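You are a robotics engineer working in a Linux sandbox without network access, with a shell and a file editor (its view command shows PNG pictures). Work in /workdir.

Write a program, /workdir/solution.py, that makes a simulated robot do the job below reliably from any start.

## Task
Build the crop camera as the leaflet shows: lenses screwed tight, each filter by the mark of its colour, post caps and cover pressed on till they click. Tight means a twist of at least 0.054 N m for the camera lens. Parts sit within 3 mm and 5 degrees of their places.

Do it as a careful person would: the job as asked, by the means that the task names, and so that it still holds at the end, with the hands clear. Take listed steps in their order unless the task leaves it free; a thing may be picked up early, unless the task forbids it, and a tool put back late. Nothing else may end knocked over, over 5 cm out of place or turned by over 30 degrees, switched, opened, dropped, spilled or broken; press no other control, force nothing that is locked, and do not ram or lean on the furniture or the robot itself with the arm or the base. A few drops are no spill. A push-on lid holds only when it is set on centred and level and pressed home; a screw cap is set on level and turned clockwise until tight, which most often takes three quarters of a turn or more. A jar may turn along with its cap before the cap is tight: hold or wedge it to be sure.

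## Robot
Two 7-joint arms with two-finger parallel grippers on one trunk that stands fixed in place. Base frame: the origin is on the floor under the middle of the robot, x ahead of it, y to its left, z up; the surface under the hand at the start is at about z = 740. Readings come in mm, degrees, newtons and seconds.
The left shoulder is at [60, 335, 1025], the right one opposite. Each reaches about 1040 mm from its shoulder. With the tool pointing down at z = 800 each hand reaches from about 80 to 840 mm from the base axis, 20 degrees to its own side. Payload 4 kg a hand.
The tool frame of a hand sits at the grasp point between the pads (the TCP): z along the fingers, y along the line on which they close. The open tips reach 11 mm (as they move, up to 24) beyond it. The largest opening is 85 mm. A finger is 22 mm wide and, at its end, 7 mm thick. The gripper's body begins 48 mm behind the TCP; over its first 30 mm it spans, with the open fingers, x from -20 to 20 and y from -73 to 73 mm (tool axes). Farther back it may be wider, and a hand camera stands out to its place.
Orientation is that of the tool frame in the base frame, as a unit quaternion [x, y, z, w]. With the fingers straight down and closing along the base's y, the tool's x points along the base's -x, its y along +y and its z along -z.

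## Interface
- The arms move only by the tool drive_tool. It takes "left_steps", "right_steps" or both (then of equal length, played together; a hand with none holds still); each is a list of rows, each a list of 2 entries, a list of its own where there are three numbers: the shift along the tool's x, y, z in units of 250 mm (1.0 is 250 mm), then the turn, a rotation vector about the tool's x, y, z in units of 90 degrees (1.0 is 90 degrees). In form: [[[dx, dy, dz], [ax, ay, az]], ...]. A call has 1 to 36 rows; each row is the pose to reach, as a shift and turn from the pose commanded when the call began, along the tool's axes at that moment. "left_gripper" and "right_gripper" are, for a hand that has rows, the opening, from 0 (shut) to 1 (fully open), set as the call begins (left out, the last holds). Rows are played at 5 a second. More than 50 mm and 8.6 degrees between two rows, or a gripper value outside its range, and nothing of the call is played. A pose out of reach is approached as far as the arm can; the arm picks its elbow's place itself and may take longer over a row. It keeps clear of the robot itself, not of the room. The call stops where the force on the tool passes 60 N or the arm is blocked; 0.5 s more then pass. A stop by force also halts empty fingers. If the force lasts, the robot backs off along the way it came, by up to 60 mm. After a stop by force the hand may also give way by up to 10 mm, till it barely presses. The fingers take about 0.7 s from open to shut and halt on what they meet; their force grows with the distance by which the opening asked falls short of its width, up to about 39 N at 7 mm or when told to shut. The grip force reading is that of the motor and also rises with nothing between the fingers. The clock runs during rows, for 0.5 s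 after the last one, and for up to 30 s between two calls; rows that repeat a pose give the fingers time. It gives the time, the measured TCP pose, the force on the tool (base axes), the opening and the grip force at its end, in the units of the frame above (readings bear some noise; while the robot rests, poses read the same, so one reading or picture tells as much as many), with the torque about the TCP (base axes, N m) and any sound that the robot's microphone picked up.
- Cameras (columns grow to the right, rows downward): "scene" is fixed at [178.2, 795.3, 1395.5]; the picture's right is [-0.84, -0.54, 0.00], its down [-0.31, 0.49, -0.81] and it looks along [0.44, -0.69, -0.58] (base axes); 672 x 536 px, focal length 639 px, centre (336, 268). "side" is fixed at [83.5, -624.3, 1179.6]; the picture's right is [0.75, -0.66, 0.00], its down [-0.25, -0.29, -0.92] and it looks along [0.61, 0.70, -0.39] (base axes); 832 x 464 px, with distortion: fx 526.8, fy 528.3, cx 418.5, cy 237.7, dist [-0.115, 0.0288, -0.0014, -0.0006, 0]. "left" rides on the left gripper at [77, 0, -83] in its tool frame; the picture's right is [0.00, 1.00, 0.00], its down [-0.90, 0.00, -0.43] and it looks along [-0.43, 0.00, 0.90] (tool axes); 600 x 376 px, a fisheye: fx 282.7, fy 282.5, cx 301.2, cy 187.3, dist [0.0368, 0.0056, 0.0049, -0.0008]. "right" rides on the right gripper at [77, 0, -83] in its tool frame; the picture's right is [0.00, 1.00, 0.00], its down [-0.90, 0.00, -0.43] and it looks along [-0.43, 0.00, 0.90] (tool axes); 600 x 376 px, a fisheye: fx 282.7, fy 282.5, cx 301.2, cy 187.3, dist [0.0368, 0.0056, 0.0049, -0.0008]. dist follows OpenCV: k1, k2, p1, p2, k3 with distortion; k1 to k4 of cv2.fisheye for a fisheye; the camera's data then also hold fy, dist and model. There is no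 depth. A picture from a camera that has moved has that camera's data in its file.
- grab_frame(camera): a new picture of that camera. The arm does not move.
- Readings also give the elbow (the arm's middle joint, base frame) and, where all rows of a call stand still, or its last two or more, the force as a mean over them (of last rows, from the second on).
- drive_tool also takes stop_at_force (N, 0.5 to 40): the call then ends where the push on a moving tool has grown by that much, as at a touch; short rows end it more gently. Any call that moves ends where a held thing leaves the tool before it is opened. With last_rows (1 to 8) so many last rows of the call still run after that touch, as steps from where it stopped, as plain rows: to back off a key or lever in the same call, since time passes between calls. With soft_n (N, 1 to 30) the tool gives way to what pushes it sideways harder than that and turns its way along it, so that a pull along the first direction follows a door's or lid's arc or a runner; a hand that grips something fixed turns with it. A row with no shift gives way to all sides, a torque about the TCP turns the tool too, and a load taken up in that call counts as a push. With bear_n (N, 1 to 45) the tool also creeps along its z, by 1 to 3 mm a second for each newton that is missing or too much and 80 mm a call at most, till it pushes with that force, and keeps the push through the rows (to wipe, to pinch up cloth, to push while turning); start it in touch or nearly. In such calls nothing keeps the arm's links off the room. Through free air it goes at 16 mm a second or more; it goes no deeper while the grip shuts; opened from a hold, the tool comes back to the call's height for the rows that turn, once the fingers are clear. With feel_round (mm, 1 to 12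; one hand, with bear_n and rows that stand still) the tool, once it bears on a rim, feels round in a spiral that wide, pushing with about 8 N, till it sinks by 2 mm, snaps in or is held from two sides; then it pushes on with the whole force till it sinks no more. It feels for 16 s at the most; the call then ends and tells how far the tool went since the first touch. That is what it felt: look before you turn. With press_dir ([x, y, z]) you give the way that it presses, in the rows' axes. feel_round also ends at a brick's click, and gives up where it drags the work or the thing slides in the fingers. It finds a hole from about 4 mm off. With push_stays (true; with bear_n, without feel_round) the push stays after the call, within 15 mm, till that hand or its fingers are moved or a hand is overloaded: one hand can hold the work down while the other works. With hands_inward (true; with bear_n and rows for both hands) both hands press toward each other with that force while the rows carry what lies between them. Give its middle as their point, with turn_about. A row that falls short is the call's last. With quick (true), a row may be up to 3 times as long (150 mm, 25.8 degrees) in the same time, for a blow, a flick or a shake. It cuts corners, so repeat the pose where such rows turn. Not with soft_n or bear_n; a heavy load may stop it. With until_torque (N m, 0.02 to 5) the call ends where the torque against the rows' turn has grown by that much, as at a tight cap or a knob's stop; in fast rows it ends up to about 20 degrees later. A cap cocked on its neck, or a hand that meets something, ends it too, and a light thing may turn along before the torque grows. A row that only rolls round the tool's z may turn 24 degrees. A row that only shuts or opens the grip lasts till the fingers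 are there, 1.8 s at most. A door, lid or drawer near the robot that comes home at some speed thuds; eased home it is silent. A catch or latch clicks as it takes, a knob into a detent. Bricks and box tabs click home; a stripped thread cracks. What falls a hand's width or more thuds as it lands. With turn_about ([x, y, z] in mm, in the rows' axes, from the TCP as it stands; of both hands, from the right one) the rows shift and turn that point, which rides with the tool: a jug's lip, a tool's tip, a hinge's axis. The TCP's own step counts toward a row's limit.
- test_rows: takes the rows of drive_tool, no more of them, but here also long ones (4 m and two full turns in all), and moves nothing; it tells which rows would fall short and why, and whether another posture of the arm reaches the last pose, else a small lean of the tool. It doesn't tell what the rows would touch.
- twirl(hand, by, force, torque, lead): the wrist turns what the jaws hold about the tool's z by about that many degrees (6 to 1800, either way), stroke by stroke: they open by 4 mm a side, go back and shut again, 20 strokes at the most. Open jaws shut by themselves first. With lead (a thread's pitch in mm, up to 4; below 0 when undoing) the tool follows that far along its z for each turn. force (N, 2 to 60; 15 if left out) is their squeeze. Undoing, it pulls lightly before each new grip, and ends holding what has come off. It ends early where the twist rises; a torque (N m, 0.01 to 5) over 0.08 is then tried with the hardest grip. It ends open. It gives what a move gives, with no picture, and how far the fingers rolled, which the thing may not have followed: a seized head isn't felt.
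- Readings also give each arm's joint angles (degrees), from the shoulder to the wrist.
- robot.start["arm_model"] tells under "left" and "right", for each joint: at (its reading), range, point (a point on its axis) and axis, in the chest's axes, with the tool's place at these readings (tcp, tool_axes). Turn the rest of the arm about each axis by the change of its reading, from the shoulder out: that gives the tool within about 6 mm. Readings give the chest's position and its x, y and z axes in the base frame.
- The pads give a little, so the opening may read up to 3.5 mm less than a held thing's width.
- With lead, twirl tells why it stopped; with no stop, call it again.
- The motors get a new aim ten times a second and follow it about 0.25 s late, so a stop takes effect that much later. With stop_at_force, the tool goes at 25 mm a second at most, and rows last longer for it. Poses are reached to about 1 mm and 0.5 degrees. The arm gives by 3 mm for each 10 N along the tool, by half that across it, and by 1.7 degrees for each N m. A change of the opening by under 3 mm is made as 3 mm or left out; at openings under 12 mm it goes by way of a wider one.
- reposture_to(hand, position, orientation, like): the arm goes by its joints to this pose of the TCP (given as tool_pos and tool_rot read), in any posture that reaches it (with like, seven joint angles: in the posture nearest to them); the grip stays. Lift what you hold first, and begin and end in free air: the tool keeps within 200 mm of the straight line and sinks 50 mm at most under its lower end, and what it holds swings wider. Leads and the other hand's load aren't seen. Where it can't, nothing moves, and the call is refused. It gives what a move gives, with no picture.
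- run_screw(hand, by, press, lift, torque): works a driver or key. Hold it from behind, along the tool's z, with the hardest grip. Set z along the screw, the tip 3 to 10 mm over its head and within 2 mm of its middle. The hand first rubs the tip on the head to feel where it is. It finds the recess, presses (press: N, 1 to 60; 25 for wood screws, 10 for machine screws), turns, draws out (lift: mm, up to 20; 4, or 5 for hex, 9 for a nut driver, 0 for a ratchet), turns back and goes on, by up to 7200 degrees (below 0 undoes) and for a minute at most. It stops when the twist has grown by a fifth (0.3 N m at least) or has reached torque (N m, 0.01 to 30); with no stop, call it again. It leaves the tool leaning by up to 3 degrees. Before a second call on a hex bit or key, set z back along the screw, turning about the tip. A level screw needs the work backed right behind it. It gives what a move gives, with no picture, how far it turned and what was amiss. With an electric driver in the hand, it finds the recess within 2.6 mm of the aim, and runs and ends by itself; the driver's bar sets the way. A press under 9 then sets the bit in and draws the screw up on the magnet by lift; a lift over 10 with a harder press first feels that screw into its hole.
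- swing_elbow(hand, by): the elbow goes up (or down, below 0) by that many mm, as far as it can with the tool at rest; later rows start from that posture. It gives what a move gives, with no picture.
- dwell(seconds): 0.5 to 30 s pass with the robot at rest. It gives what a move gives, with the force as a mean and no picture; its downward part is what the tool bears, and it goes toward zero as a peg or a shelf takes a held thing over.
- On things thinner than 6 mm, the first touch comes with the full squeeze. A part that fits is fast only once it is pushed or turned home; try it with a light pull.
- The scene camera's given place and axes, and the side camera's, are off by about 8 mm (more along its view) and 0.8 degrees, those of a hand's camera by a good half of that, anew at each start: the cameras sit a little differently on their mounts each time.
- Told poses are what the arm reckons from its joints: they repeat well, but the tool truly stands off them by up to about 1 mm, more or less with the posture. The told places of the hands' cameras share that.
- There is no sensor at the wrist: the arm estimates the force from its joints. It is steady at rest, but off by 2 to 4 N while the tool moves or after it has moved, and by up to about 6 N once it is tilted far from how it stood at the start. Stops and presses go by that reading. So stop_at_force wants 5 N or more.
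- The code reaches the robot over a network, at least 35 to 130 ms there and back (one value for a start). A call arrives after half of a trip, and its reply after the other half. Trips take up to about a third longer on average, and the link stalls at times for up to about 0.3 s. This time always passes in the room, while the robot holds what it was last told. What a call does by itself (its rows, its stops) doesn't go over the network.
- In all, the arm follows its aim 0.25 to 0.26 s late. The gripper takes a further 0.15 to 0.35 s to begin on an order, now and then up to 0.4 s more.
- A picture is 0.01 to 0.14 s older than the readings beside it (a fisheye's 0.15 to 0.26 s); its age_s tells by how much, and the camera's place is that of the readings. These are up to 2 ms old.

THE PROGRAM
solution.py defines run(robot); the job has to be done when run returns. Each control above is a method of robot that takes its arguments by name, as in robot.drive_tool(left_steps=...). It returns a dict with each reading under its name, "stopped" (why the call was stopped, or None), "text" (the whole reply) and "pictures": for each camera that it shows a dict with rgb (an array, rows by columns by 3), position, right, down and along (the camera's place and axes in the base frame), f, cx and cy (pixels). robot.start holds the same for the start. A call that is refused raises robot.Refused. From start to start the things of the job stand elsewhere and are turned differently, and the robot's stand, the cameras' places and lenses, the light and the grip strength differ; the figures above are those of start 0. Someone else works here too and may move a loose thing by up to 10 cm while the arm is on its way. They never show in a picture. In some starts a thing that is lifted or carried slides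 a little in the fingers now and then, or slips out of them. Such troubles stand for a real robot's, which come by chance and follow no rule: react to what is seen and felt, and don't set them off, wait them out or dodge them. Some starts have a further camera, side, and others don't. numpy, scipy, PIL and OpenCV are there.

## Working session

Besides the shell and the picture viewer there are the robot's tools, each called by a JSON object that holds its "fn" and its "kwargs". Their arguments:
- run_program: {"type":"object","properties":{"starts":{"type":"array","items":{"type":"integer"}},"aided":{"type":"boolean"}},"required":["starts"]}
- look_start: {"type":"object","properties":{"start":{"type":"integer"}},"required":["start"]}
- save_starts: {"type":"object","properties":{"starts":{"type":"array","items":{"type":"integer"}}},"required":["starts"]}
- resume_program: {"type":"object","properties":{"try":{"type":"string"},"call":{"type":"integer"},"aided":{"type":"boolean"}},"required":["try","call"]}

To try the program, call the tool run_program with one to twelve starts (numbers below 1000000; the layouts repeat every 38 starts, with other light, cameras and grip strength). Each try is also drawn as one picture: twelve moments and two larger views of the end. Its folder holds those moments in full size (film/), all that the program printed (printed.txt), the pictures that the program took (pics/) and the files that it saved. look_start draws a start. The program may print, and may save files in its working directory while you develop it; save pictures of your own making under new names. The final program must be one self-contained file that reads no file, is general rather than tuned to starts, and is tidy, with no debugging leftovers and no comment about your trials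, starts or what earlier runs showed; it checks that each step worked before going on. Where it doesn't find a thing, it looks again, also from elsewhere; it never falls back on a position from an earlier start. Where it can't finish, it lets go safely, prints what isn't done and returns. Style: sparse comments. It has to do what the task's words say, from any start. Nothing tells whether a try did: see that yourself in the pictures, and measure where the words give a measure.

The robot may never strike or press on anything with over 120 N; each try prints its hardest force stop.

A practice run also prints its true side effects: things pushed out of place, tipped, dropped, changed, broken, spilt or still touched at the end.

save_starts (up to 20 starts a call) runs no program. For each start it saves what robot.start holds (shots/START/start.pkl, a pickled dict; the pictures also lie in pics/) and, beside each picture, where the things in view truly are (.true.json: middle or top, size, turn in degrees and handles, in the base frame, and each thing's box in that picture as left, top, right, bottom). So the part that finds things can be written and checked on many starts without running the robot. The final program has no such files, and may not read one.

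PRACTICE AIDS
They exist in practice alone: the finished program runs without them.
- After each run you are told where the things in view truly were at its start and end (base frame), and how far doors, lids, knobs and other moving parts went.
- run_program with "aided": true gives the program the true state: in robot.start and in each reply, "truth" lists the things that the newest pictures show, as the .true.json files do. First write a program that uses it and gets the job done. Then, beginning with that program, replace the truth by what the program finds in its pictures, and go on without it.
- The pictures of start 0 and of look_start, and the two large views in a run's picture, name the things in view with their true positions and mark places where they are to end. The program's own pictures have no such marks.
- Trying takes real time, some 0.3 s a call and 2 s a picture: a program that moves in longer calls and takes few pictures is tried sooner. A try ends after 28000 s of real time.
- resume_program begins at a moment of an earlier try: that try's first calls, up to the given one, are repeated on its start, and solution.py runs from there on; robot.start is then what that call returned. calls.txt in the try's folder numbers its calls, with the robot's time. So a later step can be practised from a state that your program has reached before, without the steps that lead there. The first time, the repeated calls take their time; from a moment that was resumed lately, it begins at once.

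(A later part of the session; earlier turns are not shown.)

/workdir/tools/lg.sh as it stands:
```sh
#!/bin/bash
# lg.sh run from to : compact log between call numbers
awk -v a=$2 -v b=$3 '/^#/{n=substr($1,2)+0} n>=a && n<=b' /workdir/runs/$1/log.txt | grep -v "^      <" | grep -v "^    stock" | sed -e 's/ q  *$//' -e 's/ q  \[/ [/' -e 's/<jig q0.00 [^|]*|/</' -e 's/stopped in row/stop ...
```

{"fn": "run_program", "kwargs": {"starts": [0,4,15,21,3,33], "aided": true}}

```text
start 0: the program ran to its end; ended at 941 s after 486 calls; force stops 0; side effects: none; picture: runs/018_start0/film.png
truly, at the start (base frame, mm): four-sensor board middle [489.0, 300.0, 745.0], turned -79.0 degrees; lens mount middle [703.0, 432.0, 751.0], turned -140.0 degrees; band filter middle [383.0, -147.0, 746.0], turned -127.0 degrees; band filter middle [513.0, 54.0, 746.0], turned 7.0 degrees; band filter middle [413.0, -228.0, 746.0], turned -161.0 degrees; band filter middle [468.0, -50.0, 746.0], turned -84.0 degrees; camera lens middle [616.0, 3.0, 751.0], turned -66.0 degrees; camera lens middle [659.0, -113.0, 749.0], turned -122.0 degrees; camera lens middle [610.0, -148.0, 754.0], turned -90.0 degrees; camera lens middle [534.0, -74.0, 749.0], turned -120.0 degrees; post cap middle [536.0, 161.0, 747.0], turned 108.0 degrees; post cap middle [468.0, 145.0, 747.0], turned 137.0 degrees; camera cover middle [836.0, -173.0, 762.0], turned 107.0 degrees; camera back middle [610.0, 150.0, 767.0], turned -90.0 degrees
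truly, at the end (base frame, mm): four-sensor board middle [610.0, 149.0, 770.0], turned -90.0 degrees; lens mount middle [610.0, 149.0, 772.0], turned -90.0 degrees; band filter middle [610.0, 207.0, 791.0], turned -58.0 degrees; band filter middle [611.0, 168.0, 791.0], turned 16.0 degrees; band filter middle [611.0, 131.0, 791.0], turned 127.0 degrees; band filter middle [611.0, 92.0, 791.0], turned -63.0 degrees; camera lens middle [610.0, 92.0, 782.0], turned 77.0 degrees; camera lens middle [610.0, 130.0, 782.0], turned 175.0 degrees; camera lens middle [610.0, 206.0, 782.0], turned -69.0 degrees; camera lens middle [610.0, 168.0, 782.0], turned -135.0 degrees; post cap middle [610.0, 63.0, 784.0], turned 108.0 degrees; post cap middle [610.0, 235.0, 784.0], turned 156.0 degrees; camera cover middle [610.0, 149.0, 779.0], turned 90.0 degrees

start 4: the program ran to its end; ended at 1034 s after 549 calls; force stops 0; side effects: none; picture: runs/018_start4/film.png
truly, at the start (base frame, mm): four-sensor board middle [777.0, 133.0, 745.0], turned 81.0 degrees; lens mount middle [491.0, 132.0, 745.0], turned 129.0 degrees; band filter middle [512.0, -319.0, 746.0], turned -63.0 degrees; band filter middle [499.0, -162.0, 746.0], turned -77.0 degrees; band filter middle [674.0, -521.0, 746.0], turned -130.0 degrees; band filter middle [491.0, -211.0, 746.0], turned -87.0 degrees; camera lens middle [693.0, -285.0, 749.0], turned -159.0 degrees; camera lens middle [627.0, -339.0, 749.0], turned -9.0 degrees; camera lens middle [626.0, -380.0, 749.0], turned 145.0 degrees; camera lens middle [755.0, -507.0, 749.0], turned 157.0 degrees; post cap middle [539.0, -95.0, 747.0], turned -117.0 degrees; post cap middle [561.0, -137.0, 747.0], turned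 -71.0 degrees; camera cover middle [900.0, -358.0, 762.0], turned -3.0 degrees; camera back middle [660.0, -50.0, 767.0], turned -90.0 degrees
truly, at the end (base frame, mm): four-sensor board middle [661.0, -51.0, 770.0], turned -90.0 degrees; lens mount middle [661.0, -51.0, 772.0], turned 90.0 degrees; band filter middle [661.0, 5.0, 791.0], turned -33.0 degrees; band filter middle [661.0, -32.0, 791.0], turned -71.0 degrees; band filter middle [661.0, -71.0, 791.0], turned -92.0 degrees; band filter middle [660.0, -109.0, 791.0], turned -79.0 degrees; camera lens middle [661.0, -70.0, 782.0], turned -168.0 degrees; camera lens middle [661.0, 6.0, 782.0], turned -75.0 degrees; camera lens middle [661.0, -108.0, 782.0], turned -91.0 degrees; camera lens middle [661.0, -32.0, 782.0], turned -39.0 degrees; post cap middle [660.0, -137.0, 784.0], turned -124.0 degrees; post cap middle [660.0, 35.0, 784.0], turned -61.0 degrees; camera cover middle [660.0, -51.0, 779.0], turned 90.0 degrees

start 15: the program ran to its end; ended at 878 s after 458 calls; force stops 0; side effects: none; picture: runs/018_start15/film.png
truly, at the start (base frame, mm): four-sensor board middle [559.0, 366.0, 749.0], turned 163.0 degrees; lens mount middle [774.0, 384.0, 745.0], turned -86.0 degrees; band filter middle [403.0, -110.0, 746.0], turned 147.0 degrees; band filter middle [571.0, -41.0, 746.0], turned -149.0 degrees; band filter middle [593.0, -212.0, 746.0], turned 92.0 degrees; band filter middle [493.0, -177.0, 746.0], turned -175.0 degrees; camera lens middle [660.0, -158.0, 754.0], turned -90.0 degrees; camera lens middle [660.0, -203.0, 754.0], turned -90.0 degrees; camera lens middle [660.0, -248.0, 754.0], turned -90.0 degrees; camera lens middle [613.0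, -319.0, 749.0], turned -143.0 degrees; post cap middle [459.0, 115.0, 747.0], turned -99.0 degrees; post cap middle [583.0, 174.0, 747.0], turned 24.0 degrees; camera cover middle [833.0, -254.0, 762.0], turned 116.0 degrees; camera back middle [660.0, 50.0, 767.0], turned -90.0 degrees
truly, at the end (base frame, mm): four-sensor board middle [661.0, 50.0, 770.0], turned -90.0 degrees; lens mount middle [661.0, 51.0, 772.0], turned -90.0 degrees; band filter middle [661.0, 107.0, 791.0], turned 177.0 degrees; band filter middle [661.0, 70.0, 791.0], turned -139.0 degrees; band filter middle [661.0, 31.0, 791.0], turned 112.0 degrees; band filter middle [661.0, -6.0, 791.0], turned -168.0 degrees; camera lens middle [661.0, 108.0, 782.0], turned 41.0 degrees; camera lens middle [661.0, 70.0, 782.0], turned -91.0 degrees; camera lens middle [661.0, 32.0, 782.0], turned -66.0 degrees; camera lens middle [661.0, -6.0, 782.0], turned 104.0 degrees; post cap middle [660.0, 136.0, 784.0], turned -79.0 degrees; post cap middle [660.0, -36.0, 784.0], turned 6.0 degrees; camera cover middle [660.0, 50.0, 779.0], turned -90.0 degrees

start 21: the program ran to its end; ended at 1039 s after 557 calls; force stops 0; side effects: none; picture: runs/018_start21/film.png
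truly, at the start (base frame, mm): four-sensor board middle [686.0, 374.0, 753.0], turned 94.0 degrees; lens mount middle [391.0, 210.0, 745.0], turned -71.0 degrees; band filter middle [531.0, -280.0, 746.0], turned -90.0 degrees; band filter middle [485.0, -90.0, 746.0], turned 163.0 degrees; band filter middle [584.0, -397.0, 746.0], turned -69.0 degrees; band filter middle [460.0, -179.0, 746.0], turned 51.0 degrees; camera lens middle [706.0, -69.0, 749.0], turned 26.0 degrees; camera lens middle [729.0, -145.0, 749.0], turned -174.0 degrees; camera lens middle [578.0, -298.0, 749.0], turned -121.0 degrees; camera lens middle [577.0, -358.0, 749.0], turned 42.0 degrees; post cap middle [386.0, -16.0, 747.0], turned -178.0 degrees; post cap middle [541.0, -88.0, 747.0], turned -121.0 degrees; camera cover middle [775.0, -292.0, 762.0], turned 107.0 degrees; camera back middle [610.0, 0.0, 767.0], turned -90.0 degrees
truly, at the end (base frame, mm): four-sensor board middle [610.0, -1.0, 770.0], turned -90.0 degrees; lens mount middle [610.0, -1.0, 772.0], turned 90.0 degrees; band filter middle [609.0, 56.0, 791.0], turned -41.0 degrees; band filter middle [610.0, 18.0, 791.0], turned -178.0 degrees; band filter middle [610.0, -21.0, 791.0], turned -36.0 degrees; band filter middle [610.0, -59.0, 791.0], turned 36.0 degrees; camera lens middle [610.0, 56.0, 782.0], turned 92.0 degrees; camera lens middle [610.0, 18.0, 782.0], turned -3.0 degrees; camera lens middle [610.0, -58.0, 782.0], turned 82.0 degrees; camera lens middle [610.0, -20.0, 782.0], turned -121.0 degrees; post cap middle [610.0, 85.0, 784.0], turned -158.0 degrees; post cap middle [610.0, -87.0, 784.0], turned -122.0 degrees; camera cover middle [610.0, -1.0, 779.0], turned 90.0 degrees

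start 3: the program ran to its end; ended at 938 s after 491 calls; force stops 0; side effects: none; picture: runs/018_start3/film.png
truly, at the start (base frame, mm): four-sensor board middle [593.0, 277.0, 754.0], turned -4.0 degrees; lens mount middle [813.0, 282.0, 751.0], turned -131.0 degrees; band filter middle [631.0, -317.0, 746.0], turned 84.0 degrees; band filter middle [600.0, -138.0, 746.0], turned 99.0 degrees; band filter middle [632.0, -399.0, 746.0], turned -80.0 degrees; band filter middle [613.0, -212.0, 746.0], turned 150.0 degrees; camera lens middle [607.0, 13.0, 749.0], turned 169.0 degrees; camera lens middle [710.0, -202.0, 754.0], turned -90.0 degrees; camera lens middle [710.0, -247.0, 754.0], turned -90.0 degrees; camera lens middle [697.0, -339.0, 749.0], turned 35.0 degrees; post cap middle [577.0, 135.0, 747.0], turned -92.0 degrees; post cap middle [570.0, 83.0, 747.0], turned -8.0 degrees; camera cover middle [782.0, -237.0, 762.0], turned -96.0 degrees; camera back middle [710.0, 50.0, 767.0], turned -90.0 degrees
truly, at the end (base frame, mm): four-sensor board middle [710.0, 49.0, 770.0], turned -90.0 degrees; lens mount middle [710.0, 49.0, 772.0], turned -90.0 degrees; band filter middle [710.0, 106.0, 791.0], turned -54.0 degrees; band filter middle [710.0, 68.0, 791.0], turned -3.0 degrees; band filter middle [710.0, 30.0, 791.0], turned -42.0 degrees; band filter middle [709.0, -8.0, 791.0], turned 130.0 degrees; camera lens middle [710.0, 30.0, 782.0], turned -147.0 degrees; camera lens middle [710.0, 68.0, 782.0], turned -39.0 degrees; camera lens middle [710.0, 106.0, 782.0], turned -58.0 degrees; camera lens middle [710.0, -8.0, 782.0], turned -88.0 degrees; post cap middle [710.0, 136.0, 784.0], turned -93.0 degrees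; post cap middle [710.0, -36.0, 784.0], turned 3.0 degrees; camera cover middle [710.0, 50.0, 779.0], turned -90.0 degrees

start 33: the program ran to its end; ended at 4065 s after 1698 calls; force stops 0; side effects: none; picture: runs/018_start33/film.png
truly, at the start (base frame, mm): four-sensor board middle [741.0, 350.0, 757.0], turned 124.0 degrees; lens mount middle [685.0, 153.0, 745.0], turned 0.0 degrees; band filter middle [508.0, -226.0, 746.0], turned 88.0 degrees; band filter middle [604.0, -116.0, 746.0], turned 57.0 degrees; band filter middle [562.0, -396.0, 746.0], turned -54.0 degrees; band filter middle [557.0, -274.0, 746.0], turned -78.0 degrees; camera lens middle [603.0, -171.0, 749.0], turned 171.0 degrees; camera lens middle [710.0, -253.0, 754.0], turned -90.0 degrees; camera lens middle [710.0, -298.0, 754.0], turned -90.0 degrees; camera lens middle [710.0, -343.0, 754.0], turned -90.0 degrees; post cap middle [625.0, -12.0, 747.0], turned -4.0 degrees; post cap middle [609.0, 21.0, 747.0], turned 66.0 degrees; camera cover middle [911.0, -234.0, 762.0], turned 159.0 degrees; camera back middle [710.0, 0.0, 767.0], turned -90.0 degrees
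truly, at the end (base frame, mm): four-sensor board middle [710.0, 13.0, 773.0], turned -90.0 degrees; lens mount middle [711.0, 12.0, 774.0], turned -90.0 degrees; band filter middle [508.0, -226.0, 746.0], turned 88.0 degrees; band filter middle [604.0, -116.0, 746.0], turned 57.0 degrees; band filter middle [562.0, -396.0, 746.0], turned -54.0 degrees; band filter middle [557.0, -274.0, 746.0], turned -78.0 degrees; camera lens middle [603.0, -171.0, 749.0], turned 171.0 degrees; camera lens middle [710.0, -253.0, 754.0], turned -90.0 degrees; camera lens middle [550.0, 61.0, 751.0], turned -33.0 degrees; camera lens middle [710.0, -343.0, 754.0], turned -90.0 degrees; post cap middle [710.0, -74.0, 784.0], turned -16.0 degrees; post cap middle [710.0, 98.0, 789.0], turned 71.0 degrees; camera cover middle [911.0, -234.0, 762.0], turned 159.0 degrees
Stopped: the lens does not go in. Not done: lenses, filters, cover.
```

```bash
cd /workdir; for r in runs/018_*; do echo == $r; tail -1 $r/log.txt | cut -c1-700; done
```

```text
== runs/018_start0
END sim 941 real 1388 cpu 62 elbow 920 ['#305 DETOUR lens']
== runs/018_start15
END sim 878 real 1230 cpu 49 elbow 1080 []
== runs/018_start21
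END sim 1039 real 1333 cpu 75 elbow 902 ['#41 DETOUR board', '#200 TROUBLE the lens is not where it was', '#217 DETOUR lens', '#289 DETOUR lens', '#355 TROUBLE the lens is not where it was', '#373 DETOUR lens', '#502 TROUBLE right arm: stopped in row 6 (right hand): the held thing left the tool; the commanded pose is now the measured one']
== runs/018_start3
END sim 938 real 1331 cpu 58 elbow 905 ['#62 DETOUR lens mount', '#437 UNSURE']
== runs/018_start33
END sim 4065 real 7661 cpu 221 elbow 1107 ['#166 DETOUR lens', '#210 DETOUR lens', '#253 DETOUR lens', '#295 DETOUR lens', '#295 TROUBLE the lens does not go in', '#339 DETOUR lens', '#381 DETOUR lens', '#424 DETOUR lens', '#467 DETOUR lens', '#467 TROUBLE the lens does not go in', '#511 DETOUR lens', '#553 DETOUR lens', '#595 DETOUR lens', '#637 DETOUR lens', '#637 TROUBLE the lens does not go in', '#696 DETOUR lens', '#738 DETOUR lens', '#780 DETOUR lens', '#822 DETOUR lens', '#822 TROUBLE the lens does not go in', '#866 DETOUR lens', '#909 DETOUR lens', '#951 DETOUR lens', '#994 DETOUR lens', '#994 TROUBLE the lens does not go in', '#1038 DETOUR lens', '#1081 DETOUR lens', '#1123 DETOUR l
== runs/018_start4
END sim 1034 real 1448 cpu 66 elbow 889 ['#41 DETOUR board', '#156 DETOUR lens', '#230 DETOUR lens', '#304 DETOUR lens', '#376 DETOUR lens', '#520 TROUBLE the cover is not where it was']
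```

View /workdir/runs/018_start4/film.png

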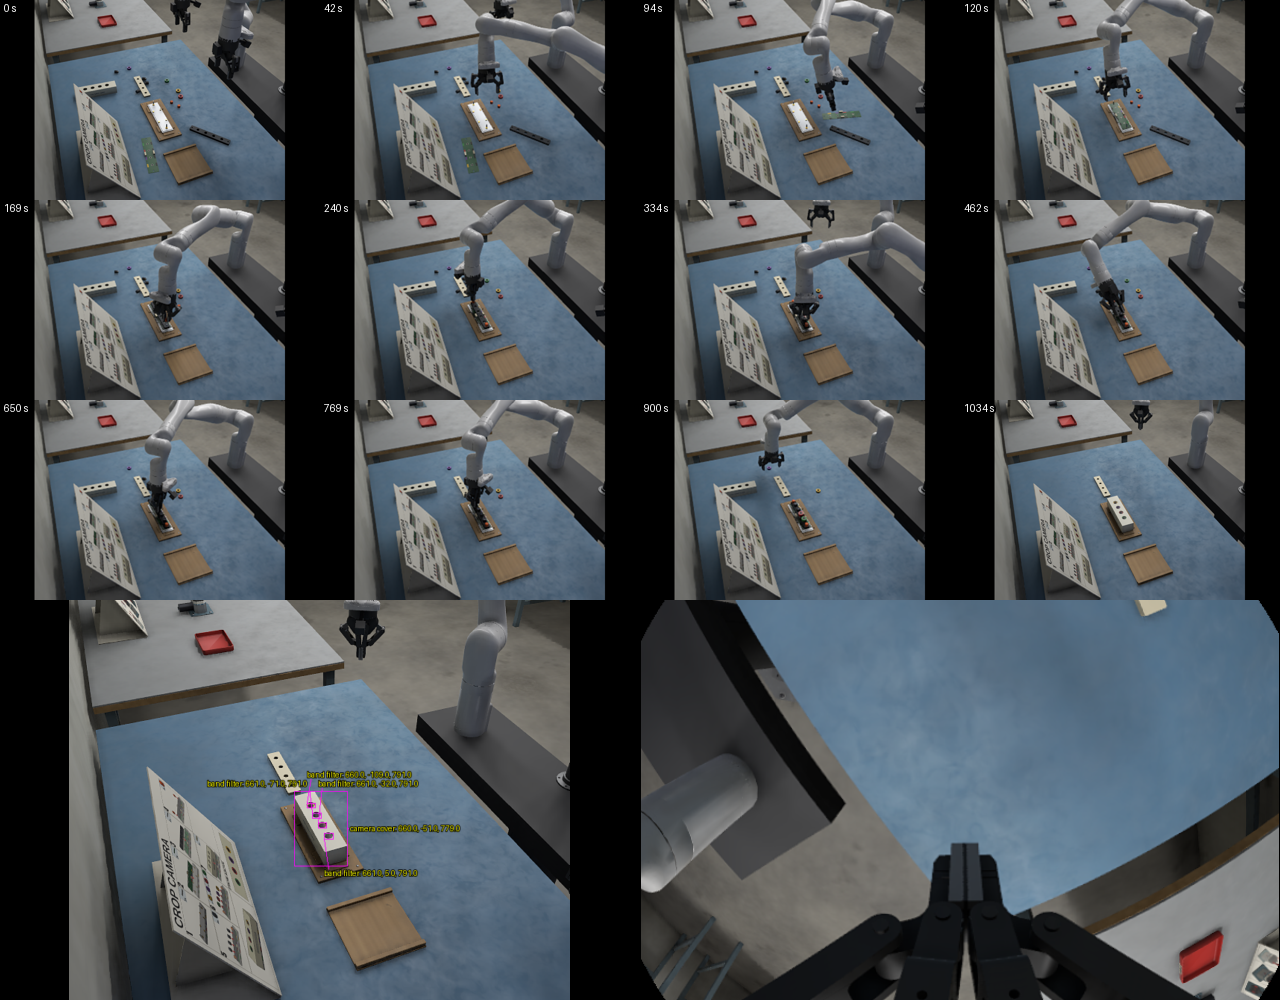

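```bash
cd /workdir && bash tools/lg.sh 018_start33 24 135 175 | grep -v "^#.*\(pick/move\|let_go\|look_around\)" | head -120
```

```text
#25 50s l look_at/travel 17 [689.2,56.1,872.2 yaw 43 tilt 12 roll -0] F 0,1,1 op 85.2 q 17,73,-18,14,6,99,115 e1151  
    calibrated left 1.58,5.52,1.04 0.33,0.05,-0.17 < ERR 0.2,-0.3,0.0 t0 y-90> 
    plan 0 7.40 left [742.6,349.6,777.0 yaw -56 tilt 12 roll 1] 
    plan 5 3.28 left [741.2,351.8,775.3 yaw -56 tilt 4 roll 0] 
#27 68s l look_at/travel 20 [711.6,202.0,855.9 yaw -165 tilt 9 roll -5] F 0,1,2 op 85.2 q 12,72,1,17,1,100,-26 e1155  
#28 72s l look_at/travel 17 [726.8,311.7,842.0 yaw -52 tilt 15 roll 0] F 1,-0,-0 op 85.2 q 8,75,14,14,-3,102,-132 e1133  
    update <board q0.68 741.1,350.7,756.8 t5 y124 | ERR 0.1,0.7,-0.2 t5 y124> S12
    evidence 0.69 
    plan 0 5.78 left [741.0,349.4,776.0 yaw -56 tilt 12 roll 2] 
#30 74s l approach/travel 4 [739.9,348.4,807.9 yaw -56 tilt 12 roll 2] F 1,-0,1 op 85.2 q 6,70,14,30,-2,85,-125 e1164  
    update <board q0.71 741.4,350.4,757.0 t5 y124 | ERR 0.4,0.4,-0.0 t5 y124> S13
    evidence 0.72 
#33 77s l pick/creep 8 [740.8,349.0,776.1 yaw -56 tilt 12 roll 2] F 1,0,2 op 62.3   
#34 79s l pick/grip 1 [741.1,348.8,776.8 yaw -56 tilt 12 roll 2] F 1,-0,2 op 43.1   
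#35 81s l attempt/pick 7 [739.7,348.1,814.3 yaw -56 tilt 12 roll 2] F 0,0,1 op 43.1   
    load <board q0.73 739.7,350.0,794.6 t5 y124 | ERR -0.3,-0.0,-0.4 t5 y124> change 0.51,0.20,-0.04 S14
    goal 1.84 [710.4,-0.1,790.3 yaw 90 tilt 8 roll -0] 
#37 86s l line_up/travel 20 [718.7,99.0,828.2 yaw 151 tilt 3 roll 3] F 0,-0,1 op 43.1 q 15,69,-14,30,10,82,8 e1180  
#38 88s l line_up/travel 10 [710.2,0.0,834.5 yaw 90 tilt 8 roll -0] F 0,1,2 op 43.1 q 20,72,-22,24,14,82,62 e1160  
    load <board q0.63 710.0,-0.3,814.7 t0 y-90 | ERR 0.0,-0.3,0.7 t0 y-90> change -0.01,0.00,-0.05 S15
    work 0.65 96 < ERR -0.2,-0.9,0.0 t0 y-90> 
    work 0.00 0 < ERR -0.2,-0.9,0.0 t0 y-90> 
#40 90s l line_up/move 4 [710.0,-0.9,817.3 yaw 90 tilt 8 roll -0] F 0,2,1 op 43.1   
    load <board q0.61 709.8,-1.1,797.5 t0 y-90 | ERR -0.2,-0.1,-0.5 t0 y-90> change 0.01,0.00,0.04 S16
    work 0.67 69 < ERR -0.0,-0.6,0.0 t0 y-90> 
    work 0.00 0 < ERR -0.0,-0.6,0.0 t0 y-90> 
#42 91s l line_up/move 3 [710.1,-1.0,815.2 yaw 90 tilt 8 roll -0] F 1,1,1 op 43.1   
#43 95s l set_in/creep 16 [710.5,-0.4,790.0 yaw 90 tilt 8 roll -0] F 1,1,2 op 43.1   ['stop 16: force']
    down -0.29 
#46 100s l check_seat/move 5 [710.0,-0.3,834.3 yaw 90 tilt 8 roll -0] F 0,2,1 op 85.2   
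    work 0.66 401 < ERR 0.3,-0.6,0.0 t0 y-90> 
    work 0.62 264 < ERR 0.4,-0.6,0.0 t0 y-90> 
    check <board q0.60 710.5,-0.7,770.1 t0 y-90 | ERR 0.5,-0.7,0.1 t0 y-90> 0.09,-0.03,-0.38 S17
#48 102s l look_at/travel 4 [713.6,53.2,838.4 yaw 87 tilt 12 roll -0] F -0,0,1 op 85.2 q 12,67,-25,35,12,76,70 e1190  
    work 0.67 330 < ERR 0.6,-0.3,0.0 t0 y-90> 
    work 0.65 228 < ERR 0.7,-0.3,0.0 t0 y-90> 
    marks [[1.0, 0.0, 0.0, 0.0], [0.0, 1.0, 0.0, 0.0], [0.0, 0.0, 1.0, 0.0], [0.0, 0.0, 0.0, 1.0]] (0, 1, 2, 3) 
    plan 0 5.32 left [629.8,153.0,767.1 yaw 180 tilt 0 roll 0] 
#50 106s l look_at/travel 15 [627.2,151.7,834.9 yaw -179 tilt 15 roll 0] F -1,-0,2 op 85.2 q 24,42,6,89,1,35,-22 e1338  
    update <lens mount q0.50 685.5,152.9,744.9 t0 y-0 | ERR 0.5,-0.1,-0.1 t0 y0> S19
    evidence 0.50 
    plan 0 5.32 left [630.5,153.1,767.1 yaw 180 tilt 0 roll -0] 
#52 108s l approach/travel 4 [630.7,153.0,798.9 yaw 180 tilt 0 roll -0] F 0,0,2 op 85.2 q 18,53,2,70,-2,57,-16 e1280  
    update <lens mount q0.51 685.5,152.9,744.9 t0 y-0 | ERR 0.5,-0.1,-0.1 t0 y0> S20
    evidence 0.51 
#55 112s l pick/creep 8 [630.2,153.3,767.4 yaw 180 tilt 0 roll -0] F 1,0,2 op 36.3   
#56 113s l pick/grip 1 [630.0,153.4,767.3 yaw 180 tilt 0 roll -0] F 1,-0,2 op 26.0   
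#57 115s l attempt/pick 7 [630.4,153.4,805.2 yaw 180 tilt 0 roll -0] F 1,0,1 op 26.0   
    load <lens mount q0.72 685.8,153.2,782.5 t0 y-0 | ERR -0.2,0.2,-0.5 t0 y0> change -0.06,0.08,0.24 S21
    goal 0.92 [710.9,55.2,794.5 yaw 90 tilt 0 roll -0] 
#59 118s l line_up/travel 14 [710.9,55.2,835.1 yaw 90 tilt 0 roll -0] F 0,1,-2 op 26.0 q 20,70,-15,26,14,85,64 e1171  
    load <lens mount q0.59 710.7,-0.1,810.2 t2 y-90 | ERR -0.3,-0.1,0.2 t3 y-90> change -0.19,0.03,2.40 S22
    work 0.62 143 < ERR 0.4,-0.5,0.0 t0 y-90> 
    work 0.56 96 < ERR 0.4,-0.5,0.0 t0 y-90> 
#61 120s l line_up/move 4 [710.4,56.3,819.9 yaw 90 tilt 2 roll -0] F 1,-0,-1 op 26.0   
    load <lens mount q0.58 709.9,-0.0,797.0 t0 y-90 | ERR -0.1,-0.0,0.0 t1 y-90> change -0.06,0.04,0.37 S23
    work 0.60 138 < ERR 0.2,-0.9,0.0 t0 y-90> 
    work 0.54 92 < ERR 0.2,-0.9,0.0 t0 y-90> 
#63 121s l line_up/move 3 [710.6,55.3,817.6 yaw 90 tilt 3 roll 0] F 1,-0,-2 op 26.0   
#64 125s l set_in/creep 15 [710.4,56.1,793.6 yaw 90 tilt 3 roll 0] F 0,-0,1 op 26.0   ['stop 15: force']
    down -1.05 
#67 130s l check_seat/move 5 [710.6,55.2,838.8 yaw 90 tilt 3 roll 0] F -0,0,1 op 85.2   
    work 0.56 365 < ERR -0.0,-0.7,0.0 t0 y-90> 
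    work 0.46 270 < ERR -0.0,-0.7,0.0 t0 y-90> 
    check <lens mount q0.47 709.6,-0.5,771.2 t1 y-90 | ERR -0.4,0.5,-0.8 t0 y-90> -0.37,0.13,-0.76 S24
    plan 0 2.20 left [609.4,20.4,767.1 yaw 150 tilt 0 roll 0] 
    plan 0 2.23 left [626.4,-12.4,765.7 yaw 165 tilt 0 roll -0] 
#69 134s l look_at/travel 11 [559.8,49.7,792.6 yaw 150 tilt 15 roll 0] F 0,-0,2 op 85.2 q 28,43,-1,96,1,26,0 e1331  
    update <post cap q0.86 607.7,20.3,746.9 t0 y-36 | ERR -1.3,-0.7,-0.1 t0 y66> S25
    update <post cap q0.72 624.3,-12.2,747.0 t0 y56 | ERR -0.7,-0.2,-0.0 t0 y-4> S25
    evidence 0.86 
    plan 0 2.20 left [607.6,20.3,767.1 yaw 150 tilt 0 roll 0] 
#71 136s l approach/travel 4 [607.8,20.5,799.7 yaw 150 tilt 0 roll 0] F 1,1,1 op 85.2 q 29,57,-1,61,0,62,1 e1256  
    update <post cap q0.84 607.8,20.3,746.6 t0 y-51 | ERR -1.2,-0.7,-0.4 t0 y66> S26
    update <post cap q0.70 625.8,-12.3,746.6 t0 y93 | ERR 0.8,-0.3,-0.4 t0 y-4> S26
    evidence 0.79 
#74 140s l pick/creep 8 [607.8,20.5,767.0 yaw 150 tilt 0 roll -0] F 0,0,0 op 24.8   
#75 141s l pick/grip 1 [607.8,20.4,767.3 yaw 150 tilt 0 roll 0] F 0,0,1 op 14.9   
#76 143s l attempt/pick 7 [607.6,20.5,805.6 yaw 150 tilt 0 roll 0] F -0,-0,0 op 14.9   
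    load <post cap q0.36 608.5,19.9,784.5 t0 y-38 | ERR 0.5,-0.1,-0.5 t0 y66> change 1.01,0.07,0.43 S27
    goal 0.03 [709.6,85.8,806.1 yaw 154 tilt 0 roll 0] 
#78 145s l line_up/travel 6 [709.6,86.1,837.0 yaw 154 tilt 0 roll -0] F 0,1,2 op 14.9 q 20,66,0,34,-0,80,6 e1199  
    load <post cap q0.35 710.5,85.5,815.9 t0 y-55 | ERR 0.5,-0.5,-1.1 t0 y70> change 0.04,0.04,0.07 S28
    work 0.56 481 < ERR 0.3,-0.8,0.0 t0 y-90> 
    work 0.52 357 < ERR 0.2,-0.9,0.0 t0 y-90> 
#80 147s l line_up/move 4 [710.2,85.7,819.8 yaw 154 tilt 0 roll -0] F 0,-0,2 op 14.9   
    load <post cap q0.27 711.1,85.1,798.6 t0 y-58 | ERR 0.1,0.1,-0.4 t0 y70> change 0.01,0.00,0.03 S29
    work 0.56 430 < ERR 0.3,-0.6,0.0 t0 y-90> 
    work 0.50 320 < ERR 0.2,-0.6,0.0 t0 y-90> 
#82 148s l line_up/move 3 [710.1,85.8,818.0 yaw 154 tilt 0 roll -0] F 0,-0,2 op 14.9   
#83 151s l set_in/creep 9 [710.4,86.0,805.4 yaw 154 tilt 0 roll -0] F -2,1,7 op 14.9   
    down -0.75 
#86 157s l check_seat/move 5 [710.1,86.1,846.2 yaw 154 tilt 0 roll -0] F 0,-0,1 op 85.2   
    work 0.57 567 < ERR 0.4,-0.5,0.0 t0 y-90> 
    work 0.49 416 < ERR 0.3,-0.6,0.0 t0 y-90> 
    check <post cap q0.55 711.6,85.5,784.5 t2 y40 | ERR 0.6,-0.5,-0.5 t0 y70> 0.54,0.10,-0.46 S30
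#88 158s l press/travel 3 [710.6,85.7,835.5 yaw 154 tilt 0 roll 0] F 0,-1,0 op 4.0 q 20,66,0,33,-0,81,6 e1195  
#89 161s l press/creep 13 [710.9,85.5,815.8 yaw 154 tilt 0 roll 0] F -0,0,2 op 0.0   ['stop 12: force']
#90 162s l press/move 4 [711.1,85.4,815.7 yaw 154 tilt 0 roll -0] F -2,1,6 op 0.0   
#91 164s l press/move 4 [711.1,85.4,815.6 yaw 154 tilt 0 roll -0] F -4,2,11 op 0.0   
#92 165s l press/move 4 [711.2,85.4,815.5 yaw 154 tilt 0 roll -0] F -6,3,15 op 0.0   
#93 166s l press/move 4 [711.2,85.3,815.3 yaw 154 tilt 0 roll -0] F -8,4,20 op 0.0   
#94 168s l press/move 4 [711.5,85.5,815.1 yaw 154 tilt 0 roll -0] F -9,4,23 op 0.0   
#95 169s l press/move 4 [711.3,85.5,814.4 yaw 154 tilt 0 roll -0] F -11,5,28 op 0.0   ['heard: snap']
#96 171s l press/move 6 [711.0,85.3,841.0 yaw 154 tilt 0 roll 0] F -0,-0,-0 op 0.0   
    plan 0 2.66 right [625.8,-12.4,766.7 yaw 90 tilt 0 roll 0] 
#97 175s l park/travel 15 [379.8,449.3,1001.2 yaw -165 tilt 0 roll -0] F 1,-0,0 op 0.0 q -8,7,14,108,-2,65,8 e1442  
#98 180s r look_at/travel 20 [577.2,-53.6,832.8 yaw 128 tilt 12 roll 8] F 0,1,1 op 85.2 q 41,54,17,63,-3,70,-81 e1271  
#99 182s r look_at/travel 8 [625.8,45.2,791.6 yaw 90 tilt 15 roll 0] F 0,1,1 op 85.2 q 42,78,24,16,-12,96,-125 e1107  
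    update <post cap q0.84 625.5,-12.1,746.6 t0 y93 | ERR 0.5,-0.1,-0.4 t0 y-4> S31
    evidence 0.84 
    plan 0 2.16 right [625.5,-12.2,766.7 yaw 90 tilt 0 roll 0] 
#101 185s r approach/travel 6 [625.8,-11.9,799.2 yaw 90 tilt 0 roll 0] F 0,-0,0 op 85.2 q 36,60,18,55,-17,67,-110 e1233  
    update <post cap q0.84 625.5,-12.1,746.5 t0 y97 | ERR 0.5,-0.1,-0.5 t0 y-4> S32
    evidence 0.79 
#104 188s r pick/creep 8 [625.5,-12.0,765.8 yaw 90 tilt 0 roll 0] F 0,2,0 op 25.1   
#105 190s r pick/grip 1 [625.7,-12.0,767.3 yaw 90 tilt 0 roll 0] F 0,2,0 op 14.9   
#106 192s r attempt/pick 7 [625.6,-12.2,805.1 yaw 90 tilt 0 roll 0] F 1,2,0 op 14.9   
    load <post cap q0.60 625.4,-12.4,784.2 t0 y168 | ERR 0.4,-0.4,-0.8 t0 y-4> change 0.07,0.18,0.17 S33
    goal 0.02 [709.8,-86.4,805.9 yaw 78 tilt 0 roll 0] 
```

```bash
cd /workdir && bash tools/lg.sh 018_start33 107 166 165 | grep -v "^#.*\(pick/move\|let_go\|look_around\)" | head -100; cat runs/018_start33/printed.txt | head
```

```text
#108 193s r line_up/travel 5 [710.0,-86.5,836.0 yaw 79 tilt 0 roll 0] F 1,-1,-0 op 14.9 q 26,66,20,34,-19,81,-115 e1194  
    load <post cap q0.44 709.8,-86.6,815.1 t0 y30 | ERR -0.2,0.4,-0.9 t0 y-16> change -0.05,0.01,0.00 S34
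    work 0.57 256 < ERR 0.5,0.6,0.0 t0 y-90> 
    work 0.47 154 < ERR 0.5,0.5,0.0 t0 y-90> 
#110 195s r line_up/move 4 [710.1,-86.4,820.0 yaw 78 tilt 0 roll 0] F 0,1,-0 op 14.9   
    load <post cap q0.42 709.9,-86.5,799.1 t0 y13 | ERR -0.1,0.5,-0.9 t0 y-16> change 0.01,-0.00,-0.00 S35
    work 0.54 237 < ERR 0.4,0.5,0.0 t0 y-90> 
    work 0.43 144 < ERR 0.4,0.4,0.0 t0 y-90> 
#112 196s r line_up/move 3 [710.4,-86.8,817.9 yaw 78 tilt 0 roll 0] F -0,1,0 op 14.9   
#113 199s r set_in/creep 9 [710.5,-86.5,805.2 yaw 78 tilt 0 roll 0] F -1,2,1 op 14.9   ['stop 9: force']
    down -0.72 
#116 204s r check_seat/move 5 [710.2,-86.9,850.1 yaw 78 tilt 0 roll 0] F 0,2,0 op 85.2   
    work 0.62 662 < ERR 0.4,0.0,0.0 t0 y-90> 
    work 0.58 512 < ERR 0.5,-0.0,0.0 t0 y-90> 
    check <post cap q0.76 710.0,-87.2,785.2 t1 y-131 | ERR -0.0,-0.2,0.2 t0 y-17> -0.05,-0.21,0.22 S36
#118 206s r press/travel 3 [710.3,-87.1,835.9 yaw 78 tilt 0 roll 0] F -1,2,0 op 0.0 q 25,66,20,34,-19,82,-116 e1193  
#119 209s r press/creep 13 [710.5,-86.5,816.1 yaw 78 tilt 0 roll 0] F -2,2,1 op 0.0   ['stop 13: force']
#120 211s r press/move 4 [710.7,-86.5,815.9 yaw 78 tilt 0 roll 0] F -3,2,6 op 0.0   
#121 212s r press/move 4 [710.6,-86.5,815.8 yaw 78 tilt 0 roll -0] F -3,2,9 op 0.0   
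#122 213s r press/move 4 [710.7,-86.5,815.7 yaw 78 tilt 0 roll -0] F -5,1,13 op 0.0   
#123 215s r press/move 4 [710.9,-86.7,814.6 yaw 78 tilt 0 roll -0] F -6,0,17 op 0.0   ['heard: snap']
#124 216s r press/move 5 [710.7,-87.7,840.8 yaw 78 tilt 0 roll 0] F -2,2,-1 op 0.0   
    plan 0 3.72 right [710.7,-300.4,778.4 yaw -75 tilt 15 roll -0] 
    plan 0 4.08 right [710.1,-247.8,777.7 yaw 90 tilt 15 roll -0] 
    plan 0 3.77 right [711.2,-345.2,778.4 yaw -60 tilt 15 roll 0] 
    plan 0 9.41 right [617.4,-174.0,768.5 yaw 171 tilt 22 roll -0] 
#125 223s r look_at/travel 20 [725.5,-275.0,810.0 yaw -129 tilt 11 roll -9] F -0,1,0 op 85.2 q -3,66,-12,39,1,78,49 e1194  
#126 225s r look_at/travel 11 [731.3,-350.9,798.9 yaw -68 tilt 15 roll -0] F -2,0,0 op 85.2 q -13,73,-23,29,9,86,115 e1150  
    update <lens q0.60 710.4,-298.0,754.3 t0 y-82 | ERR 0.4,-0.0,0.3 t0 y-90> S37
    update <lens q0.56 710.5,-253.2,754.3 t0 y77 | ERR 0.5,-0.2,0.3 t0 y-90> S37
    update <lens q0.53 710.3,-343.0,754.3 t0 y81 | ERR 0.3,0.0,0.3 t0 y-90> S37
    evidence 0.61 
    plan 0 3.72 right [711.1,-300.5,778.4 yaw -75 tilt 15 roll -0] 
#128 227s r approach/travel 4 [710.8,-300.1,810.4 yaw -75 tilt 15 roll -0] F -0,-0,-0 op 85.2 q -12,66,-23,45,7,76,104 e1202  
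    update <lens q0.57 710.4,-298.0,754.2 t0 y177 | ERR 0.4,-0.0,0.2 t0 y-90> S38
    update <lens q0.62 710.5,-253.1,754.3 t0 y-93 | ERR 0.5,-0.1,0.3 t0 y-90> S38
    update <lens q0.55 710.2,-343.0,754.3 t0 y79 | ERR 0.2,0.0,0.3 t0 y-90> S38
    evidence 0.50 
#131 231s r pick/creep 8 [711.2,-300.4,778.2 yaw -75 tilt 15 roll -0] F -0,1,-0 op 27.9   
#132 232s r pick/grip 1 [711.2,-300.3,778.2 yaw -75 tilt 15 roll -0] F -0,1,-0 op 17.7   
#133 234s r attempt/pick 7 [711.2,-300.1,816.4 yaw -75 tilt 15 roll -0] F 1,1,1 op 17.7   
    load <lens q0.35 710.5,-297.2,792.1 t0 y-72 | ERR 0.5,-0.2,2.1 t0 y-87> change 0.47,0.03,0.47 S39
    goal 0.57 [709.9,53.1,809.8 yaw -105 tilt 15 roll -0] 
#135 238s r line_up/travel 12 [710.2,53.5,835.1 yaw -105 tilt 15 roll 0] F -0,2,1 op 17.7 q 23,68,-14,31,2,71,48 e1180  
    load <lens q0.34 711.3,56.9,810.5 t0 y-55 | ERR 0.3,0.9,3.5 t0 y-117> change 0.57,0.02,0.41 S40
    work 0.56 300 < ERR 0.8,-0.9,0.0 t0 y-90> 
    work 0.48 221 < ERR 0.7,-1.0,0.0 t0 y-90> 
#137 239s r line_up/move 4 [710.3,52.4,818.6 yaw -105 tilt 15 roll 0] F -2,1,0 op 17.7   
    load <lens q0.33 711.3,55.8,793.8 t0 y-59 | ERR 0.3,0.8,2.8 t0 y-117> change -0.09,-0.02,0.17 S41
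    work 0.57 282 < ERR 0.5,-0.9,0.0 t0 y-90> 
    work 0.49 207 < ERR 0.5,-0.9,0.0 t0 y-90> 
#139 241s r line_up/move 3 [709.9,52.4,817.2 yaw -105 tilt 15 roll 0] F -2,1,0 op 17.7   
#140 243s r set_in/creep 7 [710.3,53.1,812.9 yaw -105 tilt 15 roll -0] F -2,2,0 op 17.7   ['stop 7: force']
    down 2.65 
#141 251s r set_in/feel 3 [710.7,54.9,812.8 yaw -105 tilt 15 roll -1] F -2,2,0 op 17.7   ['the right tool went since the first touch: [0.6, 1.9, 0.1]', 'stop 3: it s
    felt 0.88,2.35,2.55 
#142 253s r set_in/move 4 [712.2,55.7,838.4 yaw -105 tilt 15 roll -0] F -1,2,-0 op 17.7   
    goal 0.26 [709.8,52.6,810.2 yaw -105 tilt 15 roll -0] 
#143 254s r line_up/travel 5 [710.7,52.7,836.3 yaw -105 tilt 15 roll -0] F -1,2,1 op 17.7 q 23,69,-14,30,2,72,48 e1177  
    load <lens q0.24 711.7,56.4,811.5 t0 y-154 | ERR 0.7,0.4,3.5 t8 y-117> change 0.27,0.06,0.12 S42
    work 0.35 310 < ERR 0.6,-9.8,-3.0 t1 y-90> 
    work 0.20 229 < ERR 0.6,-9.8,-3.0 t1 y-90> 
#145 256s r line_up/move 4 [710.9,52.9,820.1 yaw -105 tilt 15 roll -0] F -1,2,4 op 17.7   
    load <lens q0.26 711.5,55.5,795.4 t0 y-160 | ERR 0.5,-1.5,3.4 t8 y-117> change -0.87,-0.01,-0.27 S43
    work 0.36 283 < ERR 0.4,-10.2,-3.0 t1 y-90> 
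    work 0.22 207 < ERR 0.4,-10.2,-3.0 t1 y-90> 
#147 258s r line_up/move 3 [710.7,52.8,820.1 yaw -105 tilt 15 roll -0] F -1,3,6 op 17.7   
#148 259s r set_in/creep 7 [710.4,52.7,820.1 yaw -105 tilt 15 roll -0] F -0,2,3 op 17.7   ['stop 5: force']
    down 9.85 
#149 276s r set_in/feel 3 [709.5,56.3,820.1 yaw -106 tilt 15 roll 0] F -2,-2,10 op 17.7   ['the right tool went since the first touch: [-1.1, 3.5, 0.0]']
    felt -0.32,4.01,9.85 
#150 278s r set_in/move 4 [707.3,58.6,837.6 yaw -105 tilt 15 roll -0] F -1,1,0 op 17.7   
    goal 0.25 [709.8,52.3,810.2 yaw -105 tilt 15 roll -0] 
#151 279s r line_up/travel 4 [707.5,54.7,827.6 yaw -105 tilt 15 roll -0] F -0,1,0 op 17.7 q 23,68,-14,32,2,70,47 e1180  
#152 280s r travel/move 3 [710.4,52.0,835.2 yaw -105 tilt 15 roll -0] F -1,0,1 op 17.7   
    load <lens q0.21 711.4,55.8,810.4 t0 y144 | ERR 0.4,-0.2,2.4 t8 y-117> change 0.24,0.06,0.09 S44
    work 0.33 307 < ERR 0.2,-13.0,-3.0 t1 y-90> 
    work 0.20 227 < ERR 0.2,-13.0,-3.0 t1 y-90> 
#154 282s r line_up/move 4 [710.1,52.2,820.2 yaw -105 tilt 15 roll -0] F -2,0,2 op 17.7   
    load <lens q0.26 710.7,54.9,795.5 t0 y140 | ERR 0.7,-1.1,3.5 t8 y-117> change -0.83,0.01,-0.27 S45
    work 0.32 285 < ERR 0.2,-12.9,-3.0 t1 y-90> 
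    work 0.19 210 < ERR 0.2,-12.9,-3.0 t1 y-90> 
#156 283s r line_up/move 3 [710.2,52.4,820.1 yaw -105 tilt 15 roll -0] F -2,-0,5 op 17.7   
#157 285s r set_in/creep 7 [710.5,52.5,820.2 yaw -105 tilt 15 roll -0] F -2,0,2 op 17.7   ['stop 5: force']
    down 9.95 
#158 302s r set_in/feel 3 [709.3,54.5,820.1 yaw -105 tilt 15 roll 0] F -1,-2,10 op 17.7   ['the right tool went since the first touch: [-1.0, 1.9, 0.0]']
    felt -0.46,1.88,9.85 
#159 303s r set_in/move 4 [707.4,57.8,838.8 yaw -105 tilt 15 roll -0] F -2,1,1 op 17.7   
    goal 0.24 [549.0,56.5,776.2 yaw -105 tilt 15 roll -0] 
#160 306s r put_down/travel 8 [545.8,59.9,789.8 yaw -105 tilt 15 roll -0] F 0,1,-0 op 17.7 q 26,51,-15,80,2,38,40 e1289  
#161 307s r travel/move 3 [550.0,56.2,795.7 yaw -105 tilt 15 roll 0] F -1,1,-1 op 17.7   
    load <lens q0.45 551.1,60.0,770.8 t0 y-61 | ERR 0.1,1.0,2.8 t7 y-116> change 0.33,0.04,0.21 S46
#163 308s r put_down/move 1 [549.7,56.0,791.1 yaw -105 tilt 15 roll 0] F -2,2,-0 op 17.7   
#164 310s r put_down/creep 8 [548.7,55.6,779.8 yaw -105 tilt 15 roll 0] F -1,1,0 op 17.7   ['stop 7: force']
    DETOUR lens 
    plan 0 3.59 right [710.5,-255.6,778.5 yaw -90 tilt 15 roll -0] 
    plan 0 4.60 right [711.8,-337.3,777.8 yaw 75 tilt 8 roll 0] 
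    plan 0 9.41 right [617.4,-174.0,768.5 yaw 171 tilt 22 roll -0] 
    plan 0 1.71 left [549.8,59.4,772.0 yaw 90 tilt 0 roll 0] 
Stopped: the lens does not go in. Not done: lenses, filters, cover.
```

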